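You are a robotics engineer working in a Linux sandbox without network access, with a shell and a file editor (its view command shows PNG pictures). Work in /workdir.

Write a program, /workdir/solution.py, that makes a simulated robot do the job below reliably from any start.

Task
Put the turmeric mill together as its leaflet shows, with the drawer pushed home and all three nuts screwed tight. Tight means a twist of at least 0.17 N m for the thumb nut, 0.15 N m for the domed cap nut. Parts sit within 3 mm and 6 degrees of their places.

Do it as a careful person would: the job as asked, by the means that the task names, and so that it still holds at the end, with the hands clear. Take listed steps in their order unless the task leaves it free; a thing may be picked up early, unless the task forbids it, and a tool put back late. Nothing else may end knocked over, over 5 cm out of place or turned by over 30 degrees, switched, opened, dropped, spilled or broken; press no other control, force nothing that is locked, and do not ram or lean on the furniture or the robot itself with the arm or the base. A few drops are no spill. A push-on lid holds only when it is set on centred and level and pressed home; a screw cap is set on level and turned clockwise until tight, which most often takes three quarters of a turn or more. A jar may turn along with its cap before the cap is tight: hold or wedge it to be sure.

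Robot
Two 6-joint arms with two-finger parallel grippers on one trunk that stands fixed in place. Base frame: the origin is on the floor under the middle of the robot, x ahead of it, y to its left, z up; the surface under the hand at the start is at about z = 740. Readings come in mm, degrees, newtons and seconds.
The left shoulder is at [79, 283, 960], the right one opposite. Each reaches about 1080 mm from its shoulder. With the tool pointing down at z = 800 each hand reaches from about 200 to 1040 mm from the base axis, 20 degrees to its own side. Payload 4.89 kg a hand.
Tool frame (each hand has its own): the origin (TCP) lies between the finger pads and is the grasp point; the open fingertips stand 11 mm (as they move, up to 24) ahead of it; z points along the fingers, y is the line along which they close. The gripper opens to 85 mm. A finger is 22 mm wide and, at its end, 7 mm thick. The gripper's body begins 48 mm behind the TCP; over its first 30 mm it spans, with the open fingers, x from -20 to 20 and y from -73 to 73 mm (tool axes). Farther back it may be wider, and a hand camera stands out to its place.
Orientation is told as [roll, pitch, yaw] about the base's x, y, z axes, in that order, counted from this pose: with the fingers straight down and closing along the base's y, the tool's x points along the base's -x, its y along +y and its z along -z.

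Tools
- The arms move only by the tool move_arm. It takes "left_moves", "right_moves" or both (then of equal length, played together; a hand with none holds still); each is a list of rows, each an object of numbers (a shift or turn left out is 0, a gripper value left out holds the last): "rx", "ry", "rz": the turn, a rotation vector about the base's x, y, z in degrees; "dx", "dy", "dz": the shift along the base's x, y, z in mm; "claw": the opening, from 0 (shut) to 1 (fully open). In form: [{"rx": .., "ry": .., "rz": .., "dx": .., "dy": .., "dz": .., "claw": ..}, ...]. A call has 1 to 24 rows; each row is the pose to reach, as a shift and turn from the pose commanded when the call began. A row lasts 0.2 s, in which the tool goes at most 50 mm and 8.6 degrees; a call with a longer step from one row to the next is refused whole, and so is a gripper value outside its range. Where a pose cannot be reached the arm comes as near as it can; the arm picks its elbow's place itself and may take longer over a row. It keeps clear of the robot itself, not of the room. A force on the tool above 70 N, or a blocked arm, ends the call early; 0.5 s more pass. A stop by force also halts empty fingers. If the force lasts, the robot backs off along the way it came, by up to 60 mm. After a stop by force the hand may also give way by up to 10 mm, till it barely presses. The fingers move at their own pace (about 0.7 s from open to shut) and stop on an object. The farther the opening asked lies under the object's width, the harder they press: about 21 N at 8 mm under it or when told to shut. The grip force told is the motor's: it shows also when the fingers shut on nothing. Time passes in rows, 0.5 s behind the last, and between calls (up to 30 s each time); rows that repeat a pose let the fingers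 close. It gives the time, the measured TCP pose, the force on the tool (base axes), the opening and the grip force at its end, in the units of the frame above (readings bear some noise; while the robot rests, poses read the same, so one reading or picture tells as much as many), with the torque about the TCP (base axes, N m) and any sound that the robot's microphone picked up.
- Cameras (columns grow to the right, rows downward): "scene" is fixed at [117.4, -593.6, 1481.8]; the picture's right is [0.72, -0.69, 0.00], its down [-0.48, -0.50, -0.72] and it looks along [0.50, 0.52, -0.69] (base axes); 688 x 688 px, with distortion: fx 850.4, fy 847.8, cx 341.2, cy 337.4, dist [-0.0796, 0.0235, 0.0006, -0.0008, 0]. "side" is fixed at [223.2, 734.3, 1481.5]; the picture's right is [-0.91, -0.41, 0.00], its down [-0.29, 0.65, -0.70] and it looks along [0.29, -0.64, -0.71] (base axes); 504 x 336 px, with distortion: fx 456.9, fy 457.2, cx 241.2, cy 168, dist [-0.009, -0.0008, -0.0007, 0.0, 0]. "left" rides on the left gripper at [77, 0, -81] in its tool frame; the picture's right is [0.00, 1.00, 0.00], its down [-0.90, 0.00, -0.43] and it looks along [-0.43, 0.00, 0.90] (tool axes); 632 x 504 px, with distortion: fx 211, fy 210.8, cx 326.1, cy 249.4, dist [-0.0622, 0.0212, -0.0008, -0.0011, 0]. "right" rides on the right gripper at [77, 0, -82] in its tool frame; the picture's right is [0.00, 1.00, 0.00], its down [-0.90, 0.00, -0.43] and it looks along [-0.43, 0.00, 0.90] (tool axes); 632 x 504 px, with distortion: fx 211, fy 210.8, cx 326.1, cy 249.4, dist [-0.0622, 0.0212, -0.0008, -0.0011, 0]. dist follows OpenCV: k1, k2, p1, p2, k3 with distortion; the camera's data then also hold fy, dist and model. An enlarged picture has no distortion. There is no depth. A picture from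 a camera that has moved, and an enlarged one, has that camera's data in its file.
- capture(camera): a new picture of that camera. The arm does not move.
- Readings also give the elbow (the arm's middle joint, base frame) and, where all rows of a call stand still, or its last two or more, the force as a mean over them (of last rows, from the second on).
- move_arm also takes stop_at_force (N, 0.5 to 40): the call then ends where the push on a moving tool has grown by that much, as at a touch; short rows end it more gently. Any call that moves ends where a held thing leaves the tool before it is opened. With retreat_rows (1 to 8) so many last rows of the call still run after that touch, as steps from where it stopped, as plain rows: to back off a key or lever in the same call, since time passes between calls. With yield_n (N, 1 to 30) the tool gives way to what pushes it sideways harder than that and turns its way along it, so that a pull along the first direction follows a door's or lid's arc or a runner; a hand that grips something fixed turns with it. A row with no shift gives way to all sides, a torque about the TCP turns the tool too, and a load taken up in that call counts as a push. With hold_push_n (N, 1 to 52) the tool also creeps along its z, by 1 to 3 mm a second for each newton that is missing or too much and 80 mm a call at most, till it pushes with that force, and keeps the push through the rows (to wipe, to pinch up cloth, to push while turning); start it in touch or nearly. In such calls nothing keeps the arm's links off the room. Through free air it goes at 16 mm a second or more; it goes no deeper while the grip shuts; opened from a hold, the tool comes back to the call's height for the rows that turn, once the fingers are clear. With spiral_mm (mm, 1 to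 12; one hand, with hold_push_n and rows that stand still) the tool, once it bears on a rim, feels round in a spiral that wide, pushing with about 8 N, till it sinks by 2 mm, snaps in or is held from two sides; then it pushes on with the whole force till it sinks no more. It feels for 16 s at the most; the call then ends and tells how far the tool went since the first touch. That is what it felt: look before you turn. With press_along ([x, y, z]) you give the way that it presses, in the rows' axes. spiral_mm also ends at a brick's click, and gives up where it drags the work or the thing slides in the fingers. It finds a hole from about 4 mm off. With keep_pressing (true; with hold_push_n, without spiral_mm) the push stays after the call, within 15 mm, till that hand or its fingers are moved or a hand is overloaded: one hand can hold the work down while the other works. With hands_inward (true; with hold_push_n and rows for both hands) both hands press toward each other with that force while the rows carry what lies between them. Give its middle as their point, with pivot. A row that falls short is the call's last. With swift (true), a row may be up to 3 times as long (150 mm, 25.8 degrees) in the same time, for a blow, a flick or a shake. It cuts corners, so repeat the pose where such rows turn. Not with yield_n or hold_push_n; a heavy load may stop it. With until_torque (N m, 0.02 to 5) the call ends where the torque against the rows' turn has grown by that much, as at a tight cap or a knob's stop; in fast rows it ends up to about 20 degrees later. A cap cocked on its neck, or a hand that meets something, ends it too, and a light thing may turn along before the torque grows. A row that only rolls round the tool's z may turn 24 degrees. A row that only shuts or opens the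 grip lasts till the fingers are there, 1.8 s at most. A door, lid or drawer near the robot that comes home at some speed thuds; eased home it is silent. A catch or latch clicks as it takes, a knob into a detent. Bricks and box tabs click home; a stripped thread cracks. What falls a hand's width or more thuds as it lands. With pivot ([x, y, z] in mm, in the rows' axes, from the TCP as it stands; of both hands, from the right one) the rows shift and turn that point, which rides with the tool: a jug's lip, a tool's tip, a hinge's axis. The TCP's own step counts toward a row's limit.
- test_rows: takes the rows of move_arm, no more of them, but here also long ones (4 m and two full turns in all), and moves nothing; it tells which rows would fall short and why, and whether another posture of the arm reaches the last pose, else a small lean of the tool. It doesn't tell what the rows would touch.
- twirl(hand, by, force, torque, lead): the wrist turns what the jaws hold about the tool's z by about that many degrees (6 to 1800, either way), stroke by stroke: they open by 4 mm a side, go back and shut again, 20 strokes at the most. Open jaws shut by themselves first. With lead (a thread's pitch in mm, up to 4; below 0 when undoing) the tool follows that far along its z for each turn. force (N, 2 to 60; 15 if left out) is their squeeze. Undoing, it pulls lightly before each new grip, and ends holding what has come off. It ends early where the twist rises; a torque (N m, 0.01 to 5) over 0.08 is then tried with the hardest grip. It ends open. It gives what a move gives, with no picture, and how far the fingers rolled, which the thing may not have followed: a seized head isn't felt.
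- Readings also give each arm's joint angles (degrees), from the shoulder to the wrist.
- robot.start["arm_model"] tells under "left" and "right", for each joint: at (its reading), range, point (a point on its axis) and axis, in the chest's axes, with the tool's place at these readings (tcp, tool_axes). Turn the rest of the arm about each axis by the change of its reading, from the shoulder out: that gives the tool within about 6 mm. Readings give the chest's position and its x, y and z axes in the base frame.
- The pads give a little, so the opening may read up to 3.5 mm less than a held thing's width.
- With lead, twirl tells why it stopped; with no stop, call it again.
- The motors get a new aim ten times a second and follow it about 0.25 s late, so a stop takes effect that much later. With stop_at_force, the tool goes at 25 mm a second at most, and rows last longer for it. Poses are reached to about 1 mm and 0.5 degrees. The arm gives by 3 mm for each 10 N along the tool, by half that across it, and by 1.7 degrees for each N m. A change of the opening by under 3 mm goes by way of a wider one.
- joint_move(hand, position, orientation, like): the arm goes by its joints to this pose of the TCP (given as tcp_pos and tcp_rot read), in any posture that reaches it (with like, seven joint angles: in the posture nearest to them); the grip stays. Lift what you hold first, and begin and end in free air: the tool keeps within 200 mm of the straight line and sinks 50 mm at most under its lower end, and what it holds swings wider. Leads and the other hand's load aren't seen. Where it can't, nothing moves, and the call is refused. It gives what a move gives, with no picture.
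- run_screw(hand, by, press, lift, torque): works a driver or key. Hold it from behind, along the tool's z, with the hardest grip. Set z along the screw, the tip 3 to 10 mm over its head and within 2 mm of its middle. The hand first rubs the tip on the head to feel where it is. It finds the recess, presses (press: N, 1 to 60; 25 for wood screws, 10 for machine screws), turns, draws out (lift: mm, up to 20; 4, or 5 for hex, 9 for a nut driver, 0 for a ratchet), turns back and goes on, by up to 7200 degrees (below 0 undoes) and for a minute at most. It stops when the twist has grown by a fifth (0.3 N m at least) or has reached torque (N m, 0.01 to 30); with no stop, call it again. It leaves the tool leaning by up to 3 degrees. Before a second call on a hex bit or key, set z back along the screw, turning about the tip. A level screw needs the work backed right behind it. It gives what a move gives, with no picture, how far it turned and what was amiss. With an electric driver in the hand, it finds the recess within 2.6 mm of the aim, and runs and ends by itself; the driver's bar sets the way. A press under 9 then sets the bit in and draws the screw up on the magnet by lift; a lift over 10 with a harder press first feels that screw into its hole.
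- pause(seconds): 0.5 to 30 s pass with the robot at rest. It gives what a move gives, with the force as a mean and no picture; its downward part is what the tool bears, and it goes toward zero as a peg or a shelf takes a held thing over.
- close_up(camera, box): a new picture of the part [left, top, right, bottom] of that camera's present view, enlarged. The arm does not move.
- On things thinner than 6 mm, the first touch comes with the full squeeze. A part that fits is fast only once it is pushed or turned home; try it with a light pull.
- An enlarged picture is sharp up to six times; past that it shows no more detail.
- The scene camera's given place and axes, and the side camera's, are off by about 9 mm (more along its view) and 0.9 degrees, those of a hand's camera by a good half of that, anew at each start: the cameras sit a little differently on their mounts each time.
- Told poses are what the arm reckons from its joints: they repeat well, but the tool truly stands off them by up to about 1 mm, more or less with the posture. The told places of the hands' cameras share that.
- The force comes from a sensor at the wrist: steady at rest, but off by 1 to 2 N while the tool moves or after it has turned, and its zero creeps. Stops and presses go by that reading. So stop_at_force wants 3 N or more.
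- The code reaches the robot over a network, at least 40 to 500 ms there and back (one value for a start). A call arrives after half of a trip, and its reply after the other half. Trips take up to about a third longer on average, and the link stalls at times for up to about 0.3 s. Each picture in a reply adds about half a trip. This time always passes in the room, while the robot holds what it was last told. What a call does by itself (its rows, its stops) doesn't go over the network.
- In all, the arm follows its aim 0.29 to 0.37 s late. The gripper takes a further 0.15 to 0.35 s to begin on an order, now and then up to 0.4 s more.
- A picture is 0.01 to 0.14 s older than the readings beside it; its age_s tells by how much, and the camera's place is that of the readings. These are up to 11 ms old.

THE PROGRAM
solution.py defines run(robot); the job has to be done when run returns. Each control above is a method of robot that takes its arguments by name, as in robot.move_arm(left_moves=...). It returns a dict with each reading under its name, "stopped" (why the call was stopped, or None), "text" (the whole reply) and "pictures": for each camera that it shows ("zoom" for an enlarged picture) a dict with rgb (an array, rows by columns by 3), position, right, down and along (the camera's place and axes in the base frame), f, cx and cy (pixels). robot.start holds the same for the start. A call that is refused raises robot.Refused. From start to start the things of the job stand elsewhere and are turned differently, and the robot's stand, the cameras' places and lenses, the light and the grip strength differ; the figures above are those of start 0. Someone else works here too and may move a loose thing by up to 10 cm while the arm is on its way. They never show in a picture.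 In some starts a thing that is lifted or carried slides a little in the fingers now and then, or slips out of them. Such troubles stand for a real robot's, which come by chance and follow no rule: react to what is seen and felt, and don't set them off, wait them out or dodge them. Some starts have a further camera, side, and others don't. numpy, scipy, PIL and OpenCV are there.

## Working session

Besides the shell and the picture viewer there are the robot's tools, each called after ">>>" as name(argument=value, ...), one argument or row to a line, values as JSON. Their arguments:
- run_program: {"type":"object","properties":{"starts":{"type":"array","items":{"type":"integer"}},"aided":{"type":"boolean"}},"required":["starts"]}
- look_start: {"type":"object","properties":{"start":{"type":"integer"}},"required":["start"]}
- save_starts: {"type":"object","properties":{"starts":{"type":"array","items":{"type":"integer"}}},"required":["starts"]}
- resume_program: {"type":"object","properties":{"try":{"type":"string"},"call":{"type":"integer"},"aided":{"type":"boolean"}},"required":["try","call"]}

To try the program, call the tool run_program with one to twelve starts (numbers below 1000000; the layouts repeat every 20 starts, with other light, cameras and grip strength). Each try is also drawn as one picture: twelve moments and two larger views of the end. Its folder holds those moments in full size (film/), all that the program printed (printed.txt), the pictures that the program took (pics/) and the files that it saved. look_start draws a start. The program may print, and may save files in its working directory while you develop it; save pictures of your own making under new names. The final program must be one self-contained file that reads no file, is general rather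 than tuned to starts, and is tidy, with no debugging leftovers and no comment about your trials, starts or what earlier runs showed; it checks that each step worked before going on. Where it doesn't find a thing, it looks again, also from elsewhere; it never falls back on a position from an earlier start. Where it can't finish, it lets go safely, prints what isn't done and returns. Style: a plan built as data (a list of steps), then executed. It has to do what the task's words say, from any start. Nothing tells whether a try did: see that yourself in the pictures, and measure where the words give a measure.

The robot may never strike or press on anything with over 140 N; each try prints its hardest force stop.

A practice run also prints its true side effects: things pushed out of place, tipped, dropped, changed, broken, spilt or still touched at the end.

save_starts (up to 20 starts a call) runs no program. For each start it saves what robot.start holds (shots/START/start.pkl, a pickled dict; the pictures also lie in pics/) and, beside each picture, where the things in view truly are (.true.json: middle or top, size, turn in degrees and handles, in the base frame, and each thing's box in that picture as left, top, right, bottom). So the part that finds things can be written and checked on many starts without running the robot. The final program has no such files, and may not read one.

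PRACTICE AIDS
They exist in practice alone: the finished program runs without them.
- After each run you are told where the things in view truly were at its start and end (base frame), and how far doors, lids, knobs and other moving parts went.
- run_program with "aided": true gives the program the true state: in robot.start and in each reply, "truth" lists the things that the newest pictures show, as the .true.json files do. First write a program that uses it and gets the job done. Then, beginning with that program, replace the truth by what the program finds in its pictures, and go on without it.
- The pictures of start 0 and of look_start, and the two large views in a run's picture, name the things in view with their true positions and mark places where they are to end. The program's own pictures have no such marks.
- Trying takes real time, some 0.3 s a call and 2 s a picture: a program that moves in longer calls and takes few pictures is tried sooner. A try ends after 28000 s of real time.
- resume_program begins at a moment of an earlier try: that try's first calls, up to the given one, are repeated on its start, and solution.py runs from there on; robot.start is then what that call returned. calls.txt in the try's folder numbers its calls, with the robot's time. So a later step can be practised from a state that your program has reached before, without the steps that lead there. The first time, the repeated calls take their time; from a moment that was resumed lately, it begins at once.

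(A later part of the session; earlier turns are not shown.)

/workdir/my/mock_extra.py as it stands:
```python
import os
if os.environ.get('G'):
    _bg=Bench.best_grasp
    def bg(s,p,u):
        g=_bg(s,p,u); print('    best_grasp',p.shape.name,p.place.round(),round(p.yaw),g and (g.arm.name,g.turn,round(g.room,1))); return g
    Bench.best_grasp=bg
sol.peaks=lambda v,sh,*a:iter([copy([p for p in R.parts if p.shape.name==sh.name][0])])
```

```bash
cd /workdir/my; cat rest_data.py t15.py t16.py; cat debug_tail.py; cat build.py; ls /workdir /workdir/runs | head -80
```

```text
import re,glob,numpy as np
def cases(pattern='018_start*'):
    out=[]
    for f in sorted(glob.glob(f'/workdir/runs/{pattern}/log.txt')):
        run=f.split('/')[-2]; stray=None
        for l in open(f):
            m=re.match(r' +STRAYS (\d+)',l)
            if m: stray=int(m[1])
            m=re.match(r' +RESTING (\d+) (.*) expected (.*) real (.*) truth (.*)',l)
            if m:
                exp,real,tr=[eval(x) for x in m.groups()[2:]]
                if exp is None and tr is None: continue
                tilt=tr[0] if tr else exp[0]; yaw=None
                if exp and abs(min(exp[0],360-exp[0])-tilt)<8: yaw=(exp[1]+180*(exp[0]==270))%360
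                out.append(dict(run=run,call=int(m[1]),name=m[2],tilt=tilt,yaw=yaw,centre=tr and tr[1],stray=stray)); stray=None
    return out
if __name__=='__main__':
    import rd,cv2,sys; from mont import mont
    L=[]
    for c in cases():
        if c['name'] in sys.argv[1:]:
            v=rd.view(c['run'],c['call']); p=v.guesses[0][1]+[0,0,10]; h=int({'ring burr':36,'collar':30,'burr shaft':85}.get(c['name'],18)*v.scale(p))
            im=cv2.resize(cv2.getRectSubPix(v.rgb[:,:,::-1].copy(),(2*h,2*h),tuple(map(float,v.project(p[None])[0]))),(180,180),interpolation=cv2.INTER_AREA)
            cv2.putText(im,f"{c['run'][9:]}:{c['call']} t{c['tilt']} y{c['yaw']}",(2,12),0,0.42,(255,0,0),1); L.append(im)
    mont(L,'a.jpg',8,180,180)
import sys,time,pickle; from sol import *; import sol,rd; from rest_data import cases
from multiprocessing import Pool
SH={s.name:s for s in LOOSE_PARTS}
def feats(view,p,mask):
    o=p.world(p.shape.round.outline(p.local(view.camera()[0]),p.shape.tilt))
    slack=max(0.5*view.scale(o.mean(0)),1.)
    px,_,off,st=view.edge_profiles(o,3*slack)
    o2=o.copy(); o2[:,3:]=np.cross(o[:,3:],UP); st2=view.edge_profiles(o2,3*slack)[3]
    k=np.abs(off)<=slack
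    return st[:,k].max(1),st.max(1),st2[:,k].max(1),st[:,np.abs(off)>2*slack].mean(1),sample(mask,px[None])[0]
def one(c):
    v=rd.view(c['run'],c['call']); sh=SH[c['name']]; near=v.guesses[-1][1]+[3,-2,0]; mask=v.unhidden(); F=[]; t=time.time()
    for rest in sh.rests:
        for g in peaks(v,rest,near[:2]-rest.radius-5,near[:2]+rest.radius+5,1.0,mask,near[2],2):
            p=measure(v,g,mask); F.append((rest.tilt,p.yaw,p.place,g.score,p.score,p.clarity,feats(v,p,mask)))
    c['F']=F; c['time']=time.time()-t; return c
if __name__=='__main__':
    with Pool(2) as P: C=P.map(one,cases())
    pickle.dump(C,open('rest.pkl','wb')); print(max(c['time'] for c in C))
import pickle,numpy as np,sys; from sol import *
C=pickle.load(open('rest.pkl','rb'))
def right(c,f):
    if c['name']=='collar' and c['tilt']==180: return f[0]==0
    if abs(f[0]-c['tilt'])>16: return False
    if c['yaw'] is None or c['tilt'] in(0,180): return True
    return abs(wrap(f[1]-c['yaw'],180 if c['name'] in('collar','ring burr') else 360))<15
def crit(kind,b):
    def fn(f):
        near,top,across,far,seen=f[6]
        s={'old':ramp(near,.01,.04)*ramp(near/(top+1e-6),.3,.8),
           'ori':ramp(near,.008,.025)*ramp(near/(across+1e-6),1,2),
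           'ori2':(near**2-across**2)/(near**2+across**2+.015**2),
           'both':ramp(near,.008,.025)*ramp(near/(across+1e-6),1,2)*ramp(near/(far+1e-6),1,2)}[kind]
        return ((s-b)*seen).sum()/np.sqrt(max(len(g[6][0]) for g in cur['F']))
    return fn
for kind in('old','ori','ori2','both'):
  for b in(.2,.3,.4,.5):
    fn=crit(kind,b); M=[]
    for cur in C:
        a=max([fn(f) for f in cur['F'] if right(cur,f)],default=-9); w=max([fn(f) for f in cur['F'] if not right(cur,f)],default=-9); M.append((round(a-w,1),cur['run'][9:]+':'+str(cur['call']),cur['name'][:4],cur['tilt']))
    print(kind,b,' '.join(f'{m[0]}/{m[1]}/{m[2]}{m[3]}' for m in sorted(M)[:7]))


# ======================================================================= DEBUG (not in the final file)
import pickle as _pk, sys as _sys, time as _time, io as _io, base64 as _b64, traceback as _tb
_LOG = open('log.txt', 'w'); _D = dict(n=0, truth={}, fresh={}, views=[], stop=None, resume=None, clock=0, inner=0, step='')
_NAMES = {'box': 'mill box', 'drawer': 'mill drawer', 'hopper': 'mill hopper', 'lid': 'hopper lid', 'collar': 'grind collar', 'crank': 'mill crank', 'cap nut': 'domed cap nut'}
def _log(*a):
    print(*a, file=_LOG, flush=True)
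def _r(v, k=1):
    return np.round(np.asarray(v, float), k).tolist()
def _where():
    f, out = _sys._getframe(2), []
    while f:
        if f.f_code.co_name not in ('call', 'attempt', '_attempt', 'run', '_run', '<module>', '<genexpr>', 'wrapped') and 'Pose' in f.f_globals:
            out.append(f.f_code.co_name)
        f = f.f_back
    return '<'.join(out[:4])
class _Proxy:
    def __init__(s, robot):
        s._r, s.start, s.Refused = robot, robot.start, robot.Refused
    def __getattr__(s, name):
        def wrapped(**kw):
            where = _where()
            try:
                r = getattr(s._r, name)(**kw)
            except s.Refused as e:
                _log('REFUSED', name, where, e); raise
            _D['n'] += 1; _D['clock'] = r.get('clock', _D['clock'])
            if 'truth' in r:
                fresh = {}
                for t in r['truth']: fresh.setdefault(t['name'], []).append(t)
                _D['truth'].update(fresh); _D['fresh'] = fresh
            hands = [h for h in ('left', 'right') if h + '_moves' in kw or kw.get('hand') == h] or (['left', 'right'] if name == 'pause' else [])
            if name == 'close_up' or name == 'capture':
                _log(_D['n'], name, kw, where)
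            for h in hands:
                rows = kw.get(h + '_moves', [])
                extra = [l[:110] for l in r['text'].split('\n') if not l.startswith(('left_', 'right_', 'clock', 'chest', 'left j', 'right j'))]
                _log(_D['n'], r['clock'], h[0], where, len(rows), {k: v for k, v in kw.items() if not k.endswith('moves')} or '', r[h + '_tcp_pos'], r[h + '_tcp_rot'], 'F', r[h + '_contact_force'], 'T', r[h + '_ft_torque'], 'w', r[h + '_width'], r[h + '_gripper_force'], 'STOP' if r['stopped'] else '', extra or '')
                arm = _D.get('job') and _D['job'].arms[h == 'right']
                if arm and arm.hold and 'truth' in r:
                    e = _truth(arm.hold.part_at(Pose(np.array(r[h + '_tcp_pos']), r[h + '_tcp_rot'][2])))
                    if e: _log('      held', e)
                if 'truth' in r and _D['step'].startswith(('screw', 'point', 'put the crank')) and 'roll' in where or 'hand_over' in where:
                    names = ['thumb nut'] if 'thumb' in _D['step'] else ['burr shaft', 'mill crank', 'domed cap nut']
                    _log('      T', ' | '.join(f"{t['name'][-5:]} {t['yaw']:.0f} z{t['foot_top_z'][0]:.0f} t{t['tilt']}" for n in names for t in _D['fresh'].get(n, [])))
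            return r
        return wrapped
def _truth(part):
    ts = _D.get('fresh', {}).get(_NAMES.get(part.shape.name, part.shape.name))
    if not ts: return ''
    def foot(t):
        p = at_height(t['centre'], t['foot_top_z'][0]) - (38.5 * heading(t['yaw']) if part.shape is CRANK else 0)
        return p, t
    p, t = min(map(foot, ts), key=lambda o: gap(o[0], part.place))
    dy = wrap(part.yaw - t['yaw'] - 45 * (part.shape is HOPPER), part.shape.period) if part.shape.period else 0
    return f"ERR {_r(part.place - p)} yaw {dy:.1f} tilt {t['tilt']}"
def _wrap(name, show):
    inner = globals()[name]
    def wrapped(*a, **k):
        _D['inner'] += 1
        try: out = inner(*a, **k)
        finally: _D['inner'] -= 1
        if not _D['inner']: _log('   ', name, show(a, out))
        return out
    globals()[name] = wrapped
def _part(p):
    return 'None' if p is None else f'{p.shape.name} {_r(p.place)} yaw {p.yaw:.1f} score {p.score:.2f} {_truth(p)}'
def _keep(view, what):
    _D['views'].append((view.number, {k: v for k, v in vars(view).items() if k in ('focal', 'middle', 'tool', 'tcp', 'opening')}, view.mount.copy(), what))
_wrap('measure', lambda a, o: (_keep(a[0], (a[1].shape.name, a[1].place.copy(), a[1].yaw, _where())), f'{_part(o)} moved {_r(o.place - a[1].place)} {o.yaw - a[1].yaw:.1f}')[1])
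_wrap('find_part', lambda a, o: a[1].name + ' -> ' + _part(o))
_wrap('find_box', lambda a, o: _part(o))
_wrap('calibrate', lambda a, o: f'{_r(o[0], 2)} {_part(o[1])}')
_wrap('opening_contrast', lambda a, o: f'{a[1].yaw:.0f} {o:.2f} {_truth(a[1])}')
_view = Arm.view
def _v(self, window):
    v = _view(self, window); v.number = _D['n']; _keep(v, (self.name, _D.get('fresh'))); return v
Arm.view = _v
def _constants():
    named = {k: v for k, v in globals().items() if isinstance(v, Shape)}
    for i, step in enumerate(PLAN):
        for j, a in enumerate(step[2:]):
            named[f'{step[0]}/{j}'] = a
            if hasattr(a, 'seat'): named[f'{step[0]}/{j}s'] = a.seat
    return named
def _dump(job):
    names = {id(v): k for k, v in _constants().items()}
    class P(_pk.Pickler):
        def persistent_id(s, o):
            if isinstance(o, _Proxy): return 'robot'
            if isinstance(o, View) or (isinstance(o, dict) and ('rgb' in o or 'pictures' in o)): return 'none'
            if isinstance(o, type) and o.__module__ == __name__: return 'class ' + o.__name__
            return names.get(id(o))
    b = _io.BytesIO(); P(b).dump(job); return b.getvalue()
def _load(data, robot):
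    named = _constants()
    class U(_pk.Unpickler):
        def persistent_load(s, k):
            return robot if k == 'robot' else None if k == 'none' else globals()[k[6:]] if k.startswith('class ') else named[k]
    return U(_io.BytesIO(data)).load()
_attempt0 = attempt
class _End(BaseException): pass
def _attempt(job, name, *a):
    _D['job'] = job; _D['step'] = name; action = a[0]
    def traced(*b):
        try: return action(*b)
        except Trouble: raise
        except Exception:
            _log(_tb.format_exc()); raise
    a = (traced,) + a[1:]
    if name == _D['stop']: raise _End()
    _log(f'### {name} @call {_D["n"]} clock {_D["clock"]} cpu {_time.process_time():.0f}')
    try: open(f'state_{_D["n"]}_{name.replace(" ", "_")}.pkl', 'wb').write(_dump(job))
    except Exception as e: _log('no state', repr(e))
    try: return _attempt0(job, name, *a)
    finally: _pk.dump(_D['views'], open('views.pkl', 'wb'))
attempt = _attempt
_print = print
def print(*a, **k):
    if 'file' not in k:
        _print('!!!', _D['n'], *a, file=_LOG, flush=True); a = (_D['n'],) + a
        _print('    ALL', '; '.join(f"{n} {_r(t['centre'][:2], 0)} z{t['foot_top_z']} y{t['yaw']} t{t['tilt']}" for n, ts in _D.get('fresh', {}).items() for t in ts if 'foot_top_z' in t), file=_LOG, flush=True)
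    _print(*a, **k)
_run, _Job = run, Job
def run(robot):
    global Job, PLAN
    robot = _Proxy(robot)
    if _D['resume']:
        _D['n'], name, data, lens = _D['resume']
        job = _load(_b64.b64decode(data), robot)
        readings = dict(robot.start)
        for arm in job.arms:
            arm.readings = {**readings} if arm is job.arms[0] else job.arms[0].readings
            arm.lens = dict(lens[arm.name], rgb=np.zeros((504, 632, 3)))
        job.views = []
        k = [s[0] for s in PLAN].index(name)
        _keepc = _constants(); globals()['_constants'] = lambda: _keepc
        PLAN = PLAN[k:]
        Job = lambda robot: job
        if 'left_tcp_pos' not in readings: job.arms[0].call('pause', seconds=0.5)
    try: _run(robot)
    except _End: print('ended early')
    except Exception:
        _log(_tb.format_exc()); print(_tb.format_exc()[-500:])
    _log('END clock', _D['clock'], 'cpu', _time.process_time())
import glob,sys
s=''.join(open(f).read() for f in sorted(glob.glob('/workdir/my/src/*.py')))
open('/workdir/my/sol.py','w').write(s)
if len(sys.argv)>1:
    tail=open('/workdir/my/debug_tail.py').read() if sys.argv[1]=='debug' else ''
    if len(sys.argv)>2: tail+=open(sys.argv[2]).read()
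    open('/workdir/solution.py','w').write(s+tail)
print(s.count('\n'),'lines')
/workdir:
my
pics
runs
shots
solution.py
start0

/workdir/runs:
002_start0
003_start0
004_start0
005_start0
006_start0
007_start0
008_start0
009_start0
010_start0
011_start0
012_start0
013_start0
014_start1
014_start10
014_start13
014_start15
014_start17
014_start18
014_start5
014_start8
015_start0
015_start1
015_start10
015_start15
016_start10
016_start13
016_start16
016_start2
016_start3
016_start6
017_start1
017_start10
017_start11
017_start12
017_start13
017_start17
017_start3
017_start4
017_start5
017_start7
017_start8
017_start9
018_start0
018_start1
018_start10
018_start11
018_start16
018_start2
018_start3
018_start5
018_start6
018_start8
```

```bash
cd /workdir; cat my/mock.py
```

```text
"""kinematic mock: python3 mock.py [-v] starts..."""
import os,sys,pickle,time,traceback,numpy as np
import sol
from sol import *
from lay import truth
SH={'mill box':BOX,'mill drawer':DRAWER,'ring burr':RING,'burr shaft':SHAFT,'mill hopper':HOPPER,'thumb nut':THUMB_NUT,'hopper lid':LID,'grind collar':COLLAR,'mill crank':CRANK,'domed cap nut':CAP_NUT}
def tpart(t):
    sh=SH[t['name']]; p=at_height(t['centre'],t['foot_top_z'][0]); y=t['yaw']
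    if sh is CRANK: p=p-38.5*heading(y)
    if sh is HOPPER: y+=45
    return Part(sh,p,y)
FLOOR={'drawer':12,'ring burr':60,'burr shaft':60,'hopper':78,'thumb nut':88,'lid':123,'collar':149,'crank':163,'cap nut':179}
class Refused(Exception): pass
V='-v' in sys.argv
class Robot:
    Refused=Refused
    def __init__(s,n):
        s.start=pickle.load(open(f'/workdir/shots/{n}/start.pkl','rb')); s.r={k:v for k,v in s.start.items() if k not in('pictures','arm_model')}
        T=truth(n); s.parts=[tpart(t) for t in T if t['name'] in SH]; s.box=[p for p in s.parts if p.shape is BOX][0]
        cl=[np.zeros((0,3))]
        for t in T:
            if t['name'] not in SH and t.get('size'):
                w,h,z=t['size']; P=slab(-w/2,w/2,-h/2,h/2,z,10)
                if 'leaf' in t['name']: P[:,2]=np.minimum(z,10+(P[:,1]+h/2)*2.6)
                if 'turnt' in t['name']: P=disc(106,20,step=10)
                cl.append(moved(P,spin(t['yaw']),at_height(t['centre'],740)))
        s.clutter=np.vstack(cl); s.clock=0; s.n=0; s.held={'left':None,'right':None}; s.turns={}; s.worst={}; s.step=''; s.picks=0; s.tq=0; s.carried=0; s.rng=np.random.default_rng(n+int(os.environ.get('SEED',0))); s.drops={k:s.rng.uniform(20,250) for k in os.environ.get('DROP','').split(',')}
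        s.pos={h:np.array(s.r[h+'_tcp_pos']) for h in s.held}; s.rot={h:Rotation.from_euler('xyz',s.r[h+'_tcp_rot'],degrees=True) for h in s.held}; s.yaw={h:0. for h in s.held}; s.w={h:85. for h in s.held}
    def pose(s,h): return Pose(s.pos[h],s.yaw[h],-s.rot[h].as_euler('xyz',degrees=True)[1])
    def reply(s,stopped=None):
        r={'stopped':stopped,'text':'','clock':s.clock}
        for h in s.held:
            r[h+'_tcp_pos']=list(s.pos[h]); r[h+'_tcp_rot']=list(s.rot[h].as_euler('xyz',degrees=True)); r[h+'_width']=s.w[h]
            r[h+'_joint angles']=[0,0,0,0,0,0,s.yaw[h]*(1 if h=='left' else -1)]; r[h+'_ft_torque']=[0,0,s.tq if s.held[h] else 0]; r[h+'_contact_force']=[0,0,0]; r[h+'_gripper_force']=21
        return r
    def floor(s,p):
        l=s.box.local(p.place)
        if p.shape is DRAWER: return 752 if abs(l[0])<5 and -100<l[1]<0 else 740
        if max(abs(l[:2]))<70: return 740+FLOOR[p.shape.name]-s.down(p)
        return 740
    def down(s,p): return min(6,s.turns.get(p,0)/360*(1 if p.shape is THUMB_NUT else .6))
    def note(s,key,v):
        if v<s.worst.get(key,(99,))[0]: s.worst[key]=(round(v,1),s.n)
    def grip(s,h,c):
        if c>0 or s.w[h]==0:
            if c*85>s.w[h]+.5 and s.held[h]:
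                p=s.held[h].part; p.place[2]=s.floor(p); s.held[h]=None
                if V: print('   release',p.shape.name,p.place.round(),round(p.yaw))
            if not s.held[h]: s.w[h]=c*85
            return
        if s.held[h]: return
        for p in s.parts:
            if p.shape.grip and min(np.linalg.norm(p.point(*g.spot)-s.pos[h]) for g in p.shape.grips)<9:
                s.carried=0
                s.w[h]=p.shape.grip.width; s.held[h]=Hold.of(p,s.pose(h)); s.picks+=s.floor(p)==740
                if V: print('   grip',h,p.shape.name,p.place.round(),'yaw',round(s.yaw[h]))
                return
            if p.shape is CRANK and np.linalg.norm(p.point(76,0,27)-s.pos[h])<20: s.w[h]=23.7; return
        s.w[h]=0
    def move_arm(s,left_moves=None,right_moves=None,stop_at_force=None,until_torque=None,**kw):
        s.n+=1; s.clock+=.8
        M={h:m for h,m in(('left',left_moves),('right',right_moves)) if m}
        p0=dict(s.pos); r0=dict(s.rot); N=len(list(M.values())[0]); assert 1<=N<=24
        for i in range(N):
            for h,m in M.items():
                row=m[i]; d=np.array([row.get(k,0) for k in('dx','dy','dz')]); rv=np.array([row.get(k,0) for k in('rx','ry','rz')])
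                if 'claw' in row: assert 0<=row['claw']<=1
                p=p0[h]+d; R=Rotation.from_rotvec(rv,degrees=True)*r0[h]; dp=np.linalg.norm(p-s.pos[h]); dr=(R*s.rot[h].inv()).as_rotvec(degrees=True)
                roll=dp<1e-6 and np.linalg.norm(dr[:2])<.3
                if dp>50 or np.linalg.norm(dr)>(24 if roll else 8.6): raise Refused(f'step {dp} {dr}')
                s.clock+=max(.2,dp/25 if stop_at_force else 0)
                old=s.yaw[h]; s.pos[h]=p; s.rot[h]=R; s.yaw[h]+=wrap(R.as_euler('xyz',degrees=True)[2]-s.yaw[h])
                if 'claw' in row: s.grip(h,row['claw'])
                A=JOB.arms[h=='right']; st,az,tw=A.posture(s.pose(h)); s.note(f'stretch',st); s.note('twist',175-abs(s.yaw[h]-az) if abs(s.pose(h).pitch)<1 else 175-abs(tw))
                H=s.held[h]; skip=[]
                if H and H.part.shape.tilt and s.pose(h).pitch<H.pitch-10:
                    T=H.tipped(); H.part.shape=T.part.shape; H=s.held[h]=replace(T,part=H.part)
                if H and not roll: s.carried+=dp
                if H and H.part.shape.name in s.drops and s.carried>s.drops[H.part.shape.name]:
                    pt=H.part; del s.drops[pt.shape.name]; pt.shape=s.rng.choice(pt.shape.rests[1:] or pt.shape.rests); pt.yaw=s.rng.uniform(-180,180)
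                    ob=np.vstack([s.clutter]+[q.world(q.shape.solid) for q in s.parts if q is not pt])
                    for k in range(500):
                        pt.place=at_height(s.pos[h]+s.rng.normal(size=3)*60,740)
                        if clearance(pt.world(pt.shape.solid*[1,1,0]),ob)>3 and pt.place[0]>250: break
                    print('   drop',pt.shape.name,pt.shape.tilt,pt.place.round(),round(pt.yaw))
                    s.held[h]=None; s.w[h]=0; return s.reply('the held thing left the tool')
                if H:
                    q=H.part_at(s.pose(h)); pt=H.part; skip=[pt]
                    if pt.shape in(THUMB_NUT,CAP_NUT) and s.floor(pt)>800 and roll and until_torque:
                        s.turns[pt]=s.turns.get(pt,0)+old-s.yaw[h]; pt.place[2]=s.floor(pt); s.held[h]=Hold.of(pt,s.pose(h))
                        if s.down(pt)>=6: return s.reply('the torque grew by the amount asked')
                    else:
                        s.tq=0.3*(pt.shape in(THUMB_NUT,CAP_NUT) and s.down(pt)>=6)
                        if pt.shape is CAP_NUT and s.down(pt)>=6 and not any(a.busy for a in JOB.arms):
                            [c for c in s.parts if c.shape is CRANK][0].yaw+=s.yaw[h]-old
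                        pt.place,pt.yaw=q.place,q.yaw
                    f=s.floor(pt)
                    f+=2*(abs(H.pitch)>35)
                    if pt.place[2]<f-.01 and stop_at_force and d[2]<0:
                        s.pos[h]=s.pos[h]+UP*(f-pt.place[2]); pt.place[2]=f; return s.reply('the force on the tool changed')
                elif s.w[h]==0:
                    D=[c for c in s.parts if c.shape is DRAWER][0]; l=s.box.local(s.pos[h]); ld=s.box.local(D.place); skip=[D]
                    if l[2]<60 and abs(l[0])<10 and l[1]+67>ld[1]:
                        D.place=s.box.point(0,min(l[1]+67,-31),12)
                        if l[1]+67>-31: s.pos[h]=s.box.point(l[0],-98,l[2]); return s.reply('the force')
                po=s.pose(h); hp=A.hull(po,s.w[h])
                for q in s.parts:
                    if q not in skip and gap(q.place,po.place)<260 and not(q.shape.grip and (gap(q.point(*q.shape.grip.spot),po.place)<5 or abs(po.pitch)>5 and gap(q.place,po.place)<30)):
                        if not (q.shape is CRANK and q.place[2]>800): s.note(f'{s.step[:14]}|hand-{q.shape.name}',clearance(hp,q.world(q.shape.solid)))
                        if H and s.floor(H.part)==740 and not(H.part.shape is DRAWER and q is s.box) and not (H.part.place[2]>800 and max(abs(s.box.local(q.place)[:2]))<70 and max(abs(s.box.local(H.part.place)[:2]))<70): s.note(f'{s.step[:14]}|held-{q.shape.name}',clearance(H.part.world(H.part.shape.solid*[1,1,0]),q.world(q.shape.solid)))
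                s.note(f'{s.step[:14]}|hand-clutter',clearance(hp,s.clutter)); s.note('hand-table',hp[:,2].min()-740+4)
                o='left' if h=='right' else 'right'; oo=s.pose(o)
                if np.linalg.norm(oo.place-po.place)<400: s.note(f'{s.step[:14]}|hand-hand',cKDTree(moved(hand_points(round(s.w[o])),oo.tool,oo.place)).query(hp)[0].min())
        return s.reply()
    def close_up(s,camera,box):
        s.n+=1; s.clock+=.4; assert box[2]>box[0]>=0 and box[3]>box[1]>=0 and box[2]<=632 and box[3]<=504,box
        ax=s.pose(camera).tool@CAMERA_AXES
        return {'stopped':None,'text':'','pictures':{'zoom':dict(rgb=np.zeros((504,632,3),np.uint8),f=400,cx=316,cy=252,right=ax[:,0],down=ax[:,1],along=ax[:,2])}}
    def pause(s,seconds): s.n+=1; s.clock+=seconds; return s.reply()
def copy(p): return Part(p.shape,p.place.copy(),p.yaw,0.9,0.9)
def measure(view,guess,mask,slack=3):
    p=min([p for p in R.parts if p.shape.name==guess.shape.name],key=lambda p:gap(p.place,guess.place)); q=copy(p); q.place[2]=guess.place[2]
    q.yaw=guess.yaw+wrap(p.yaw-guess.yaw,p.shape.period) if p.shape.period else guess.yaw
    if p.shape.tilt!=guess.shape.tilt or gap(p.place,guess.place)>slack*1.4 or abs(p.place[2]-guess.place[2])>4: q=copy(guess); q.score=q.clarity=0.05
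    return q
def find_part(views,shape,others,base,near=None,reach=None):
    for p in R.parts:
        if p.shape is shape and inview(views,p) and not any(o.shape is shape and gap(o.place,p.place)<5 for o in others): return copy(p)
def inview(views,p): return len(views)>1 or gap(views[0].camera()[0]+50*heading(bearing(-views[0].tool[:,0])),p.place)<230
def unknown(shape,others): return [p for p in R.parts if p.shape.name==shape.name and not any(o.shape.name==shape.name and gap(o.place,p.place)<5 for o in others)]
sol.find_strays=lambda view,shape,others,base:[p.place+[4,3,0] for p in unknown(shape,others) if inview([view],p)]
sol.find_resting=lambda view,shape,near,others,*a:next((copy(p) for p in unknown(shape,others) if gap(p.place,near)<20),None)
sol.measure=measure; sol.find_part=find_part; sol.find_box=lambda *a:Part(BOX,R.box.place.copy(),wrap(R.box.yaw,90),.9)
sol.calibrate=lambda *a:(np.zeros(6),sol.find_box()); sol.support=lambda *a:(1,1); sol.map_clutter=lambda *a:R.clutter
sol.opening_contrast=lambda v,f:1. if abs(wrap(f.yaw-R.box.yaw))<10 else 0
sol.View.unhidden=lambda *a:None
exec(open('/workdir/my/mock_extra.py').read())
_att=sol.attempt
def att(job,name,*a):
    global JOB
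    JOB=job; R.step=name; c=R.clock; t=time.process_time(); ok=_att(job,name,*a)
    if V: print(f'{name}: {R.clock-c:.0f}s cpu {time.process_time()-t:.1f} call {R.n}')
    return ok
sol.attempt=att
for n in [int(a) for a in sys.argv[1:] if a!='-v']:
    R=Robot(n); t=time.process_time(); print('==',n,end=' ')
    try: sol.run(R)
    except Exception: traceback.print_exc()
    print(f'   clock {R.clock:.0f} calls {R.n} picks {R.picks} cpu {time.process_time()-t:.0f}',{k:v for k,v in R.worst.items() if v[0]<4})
```

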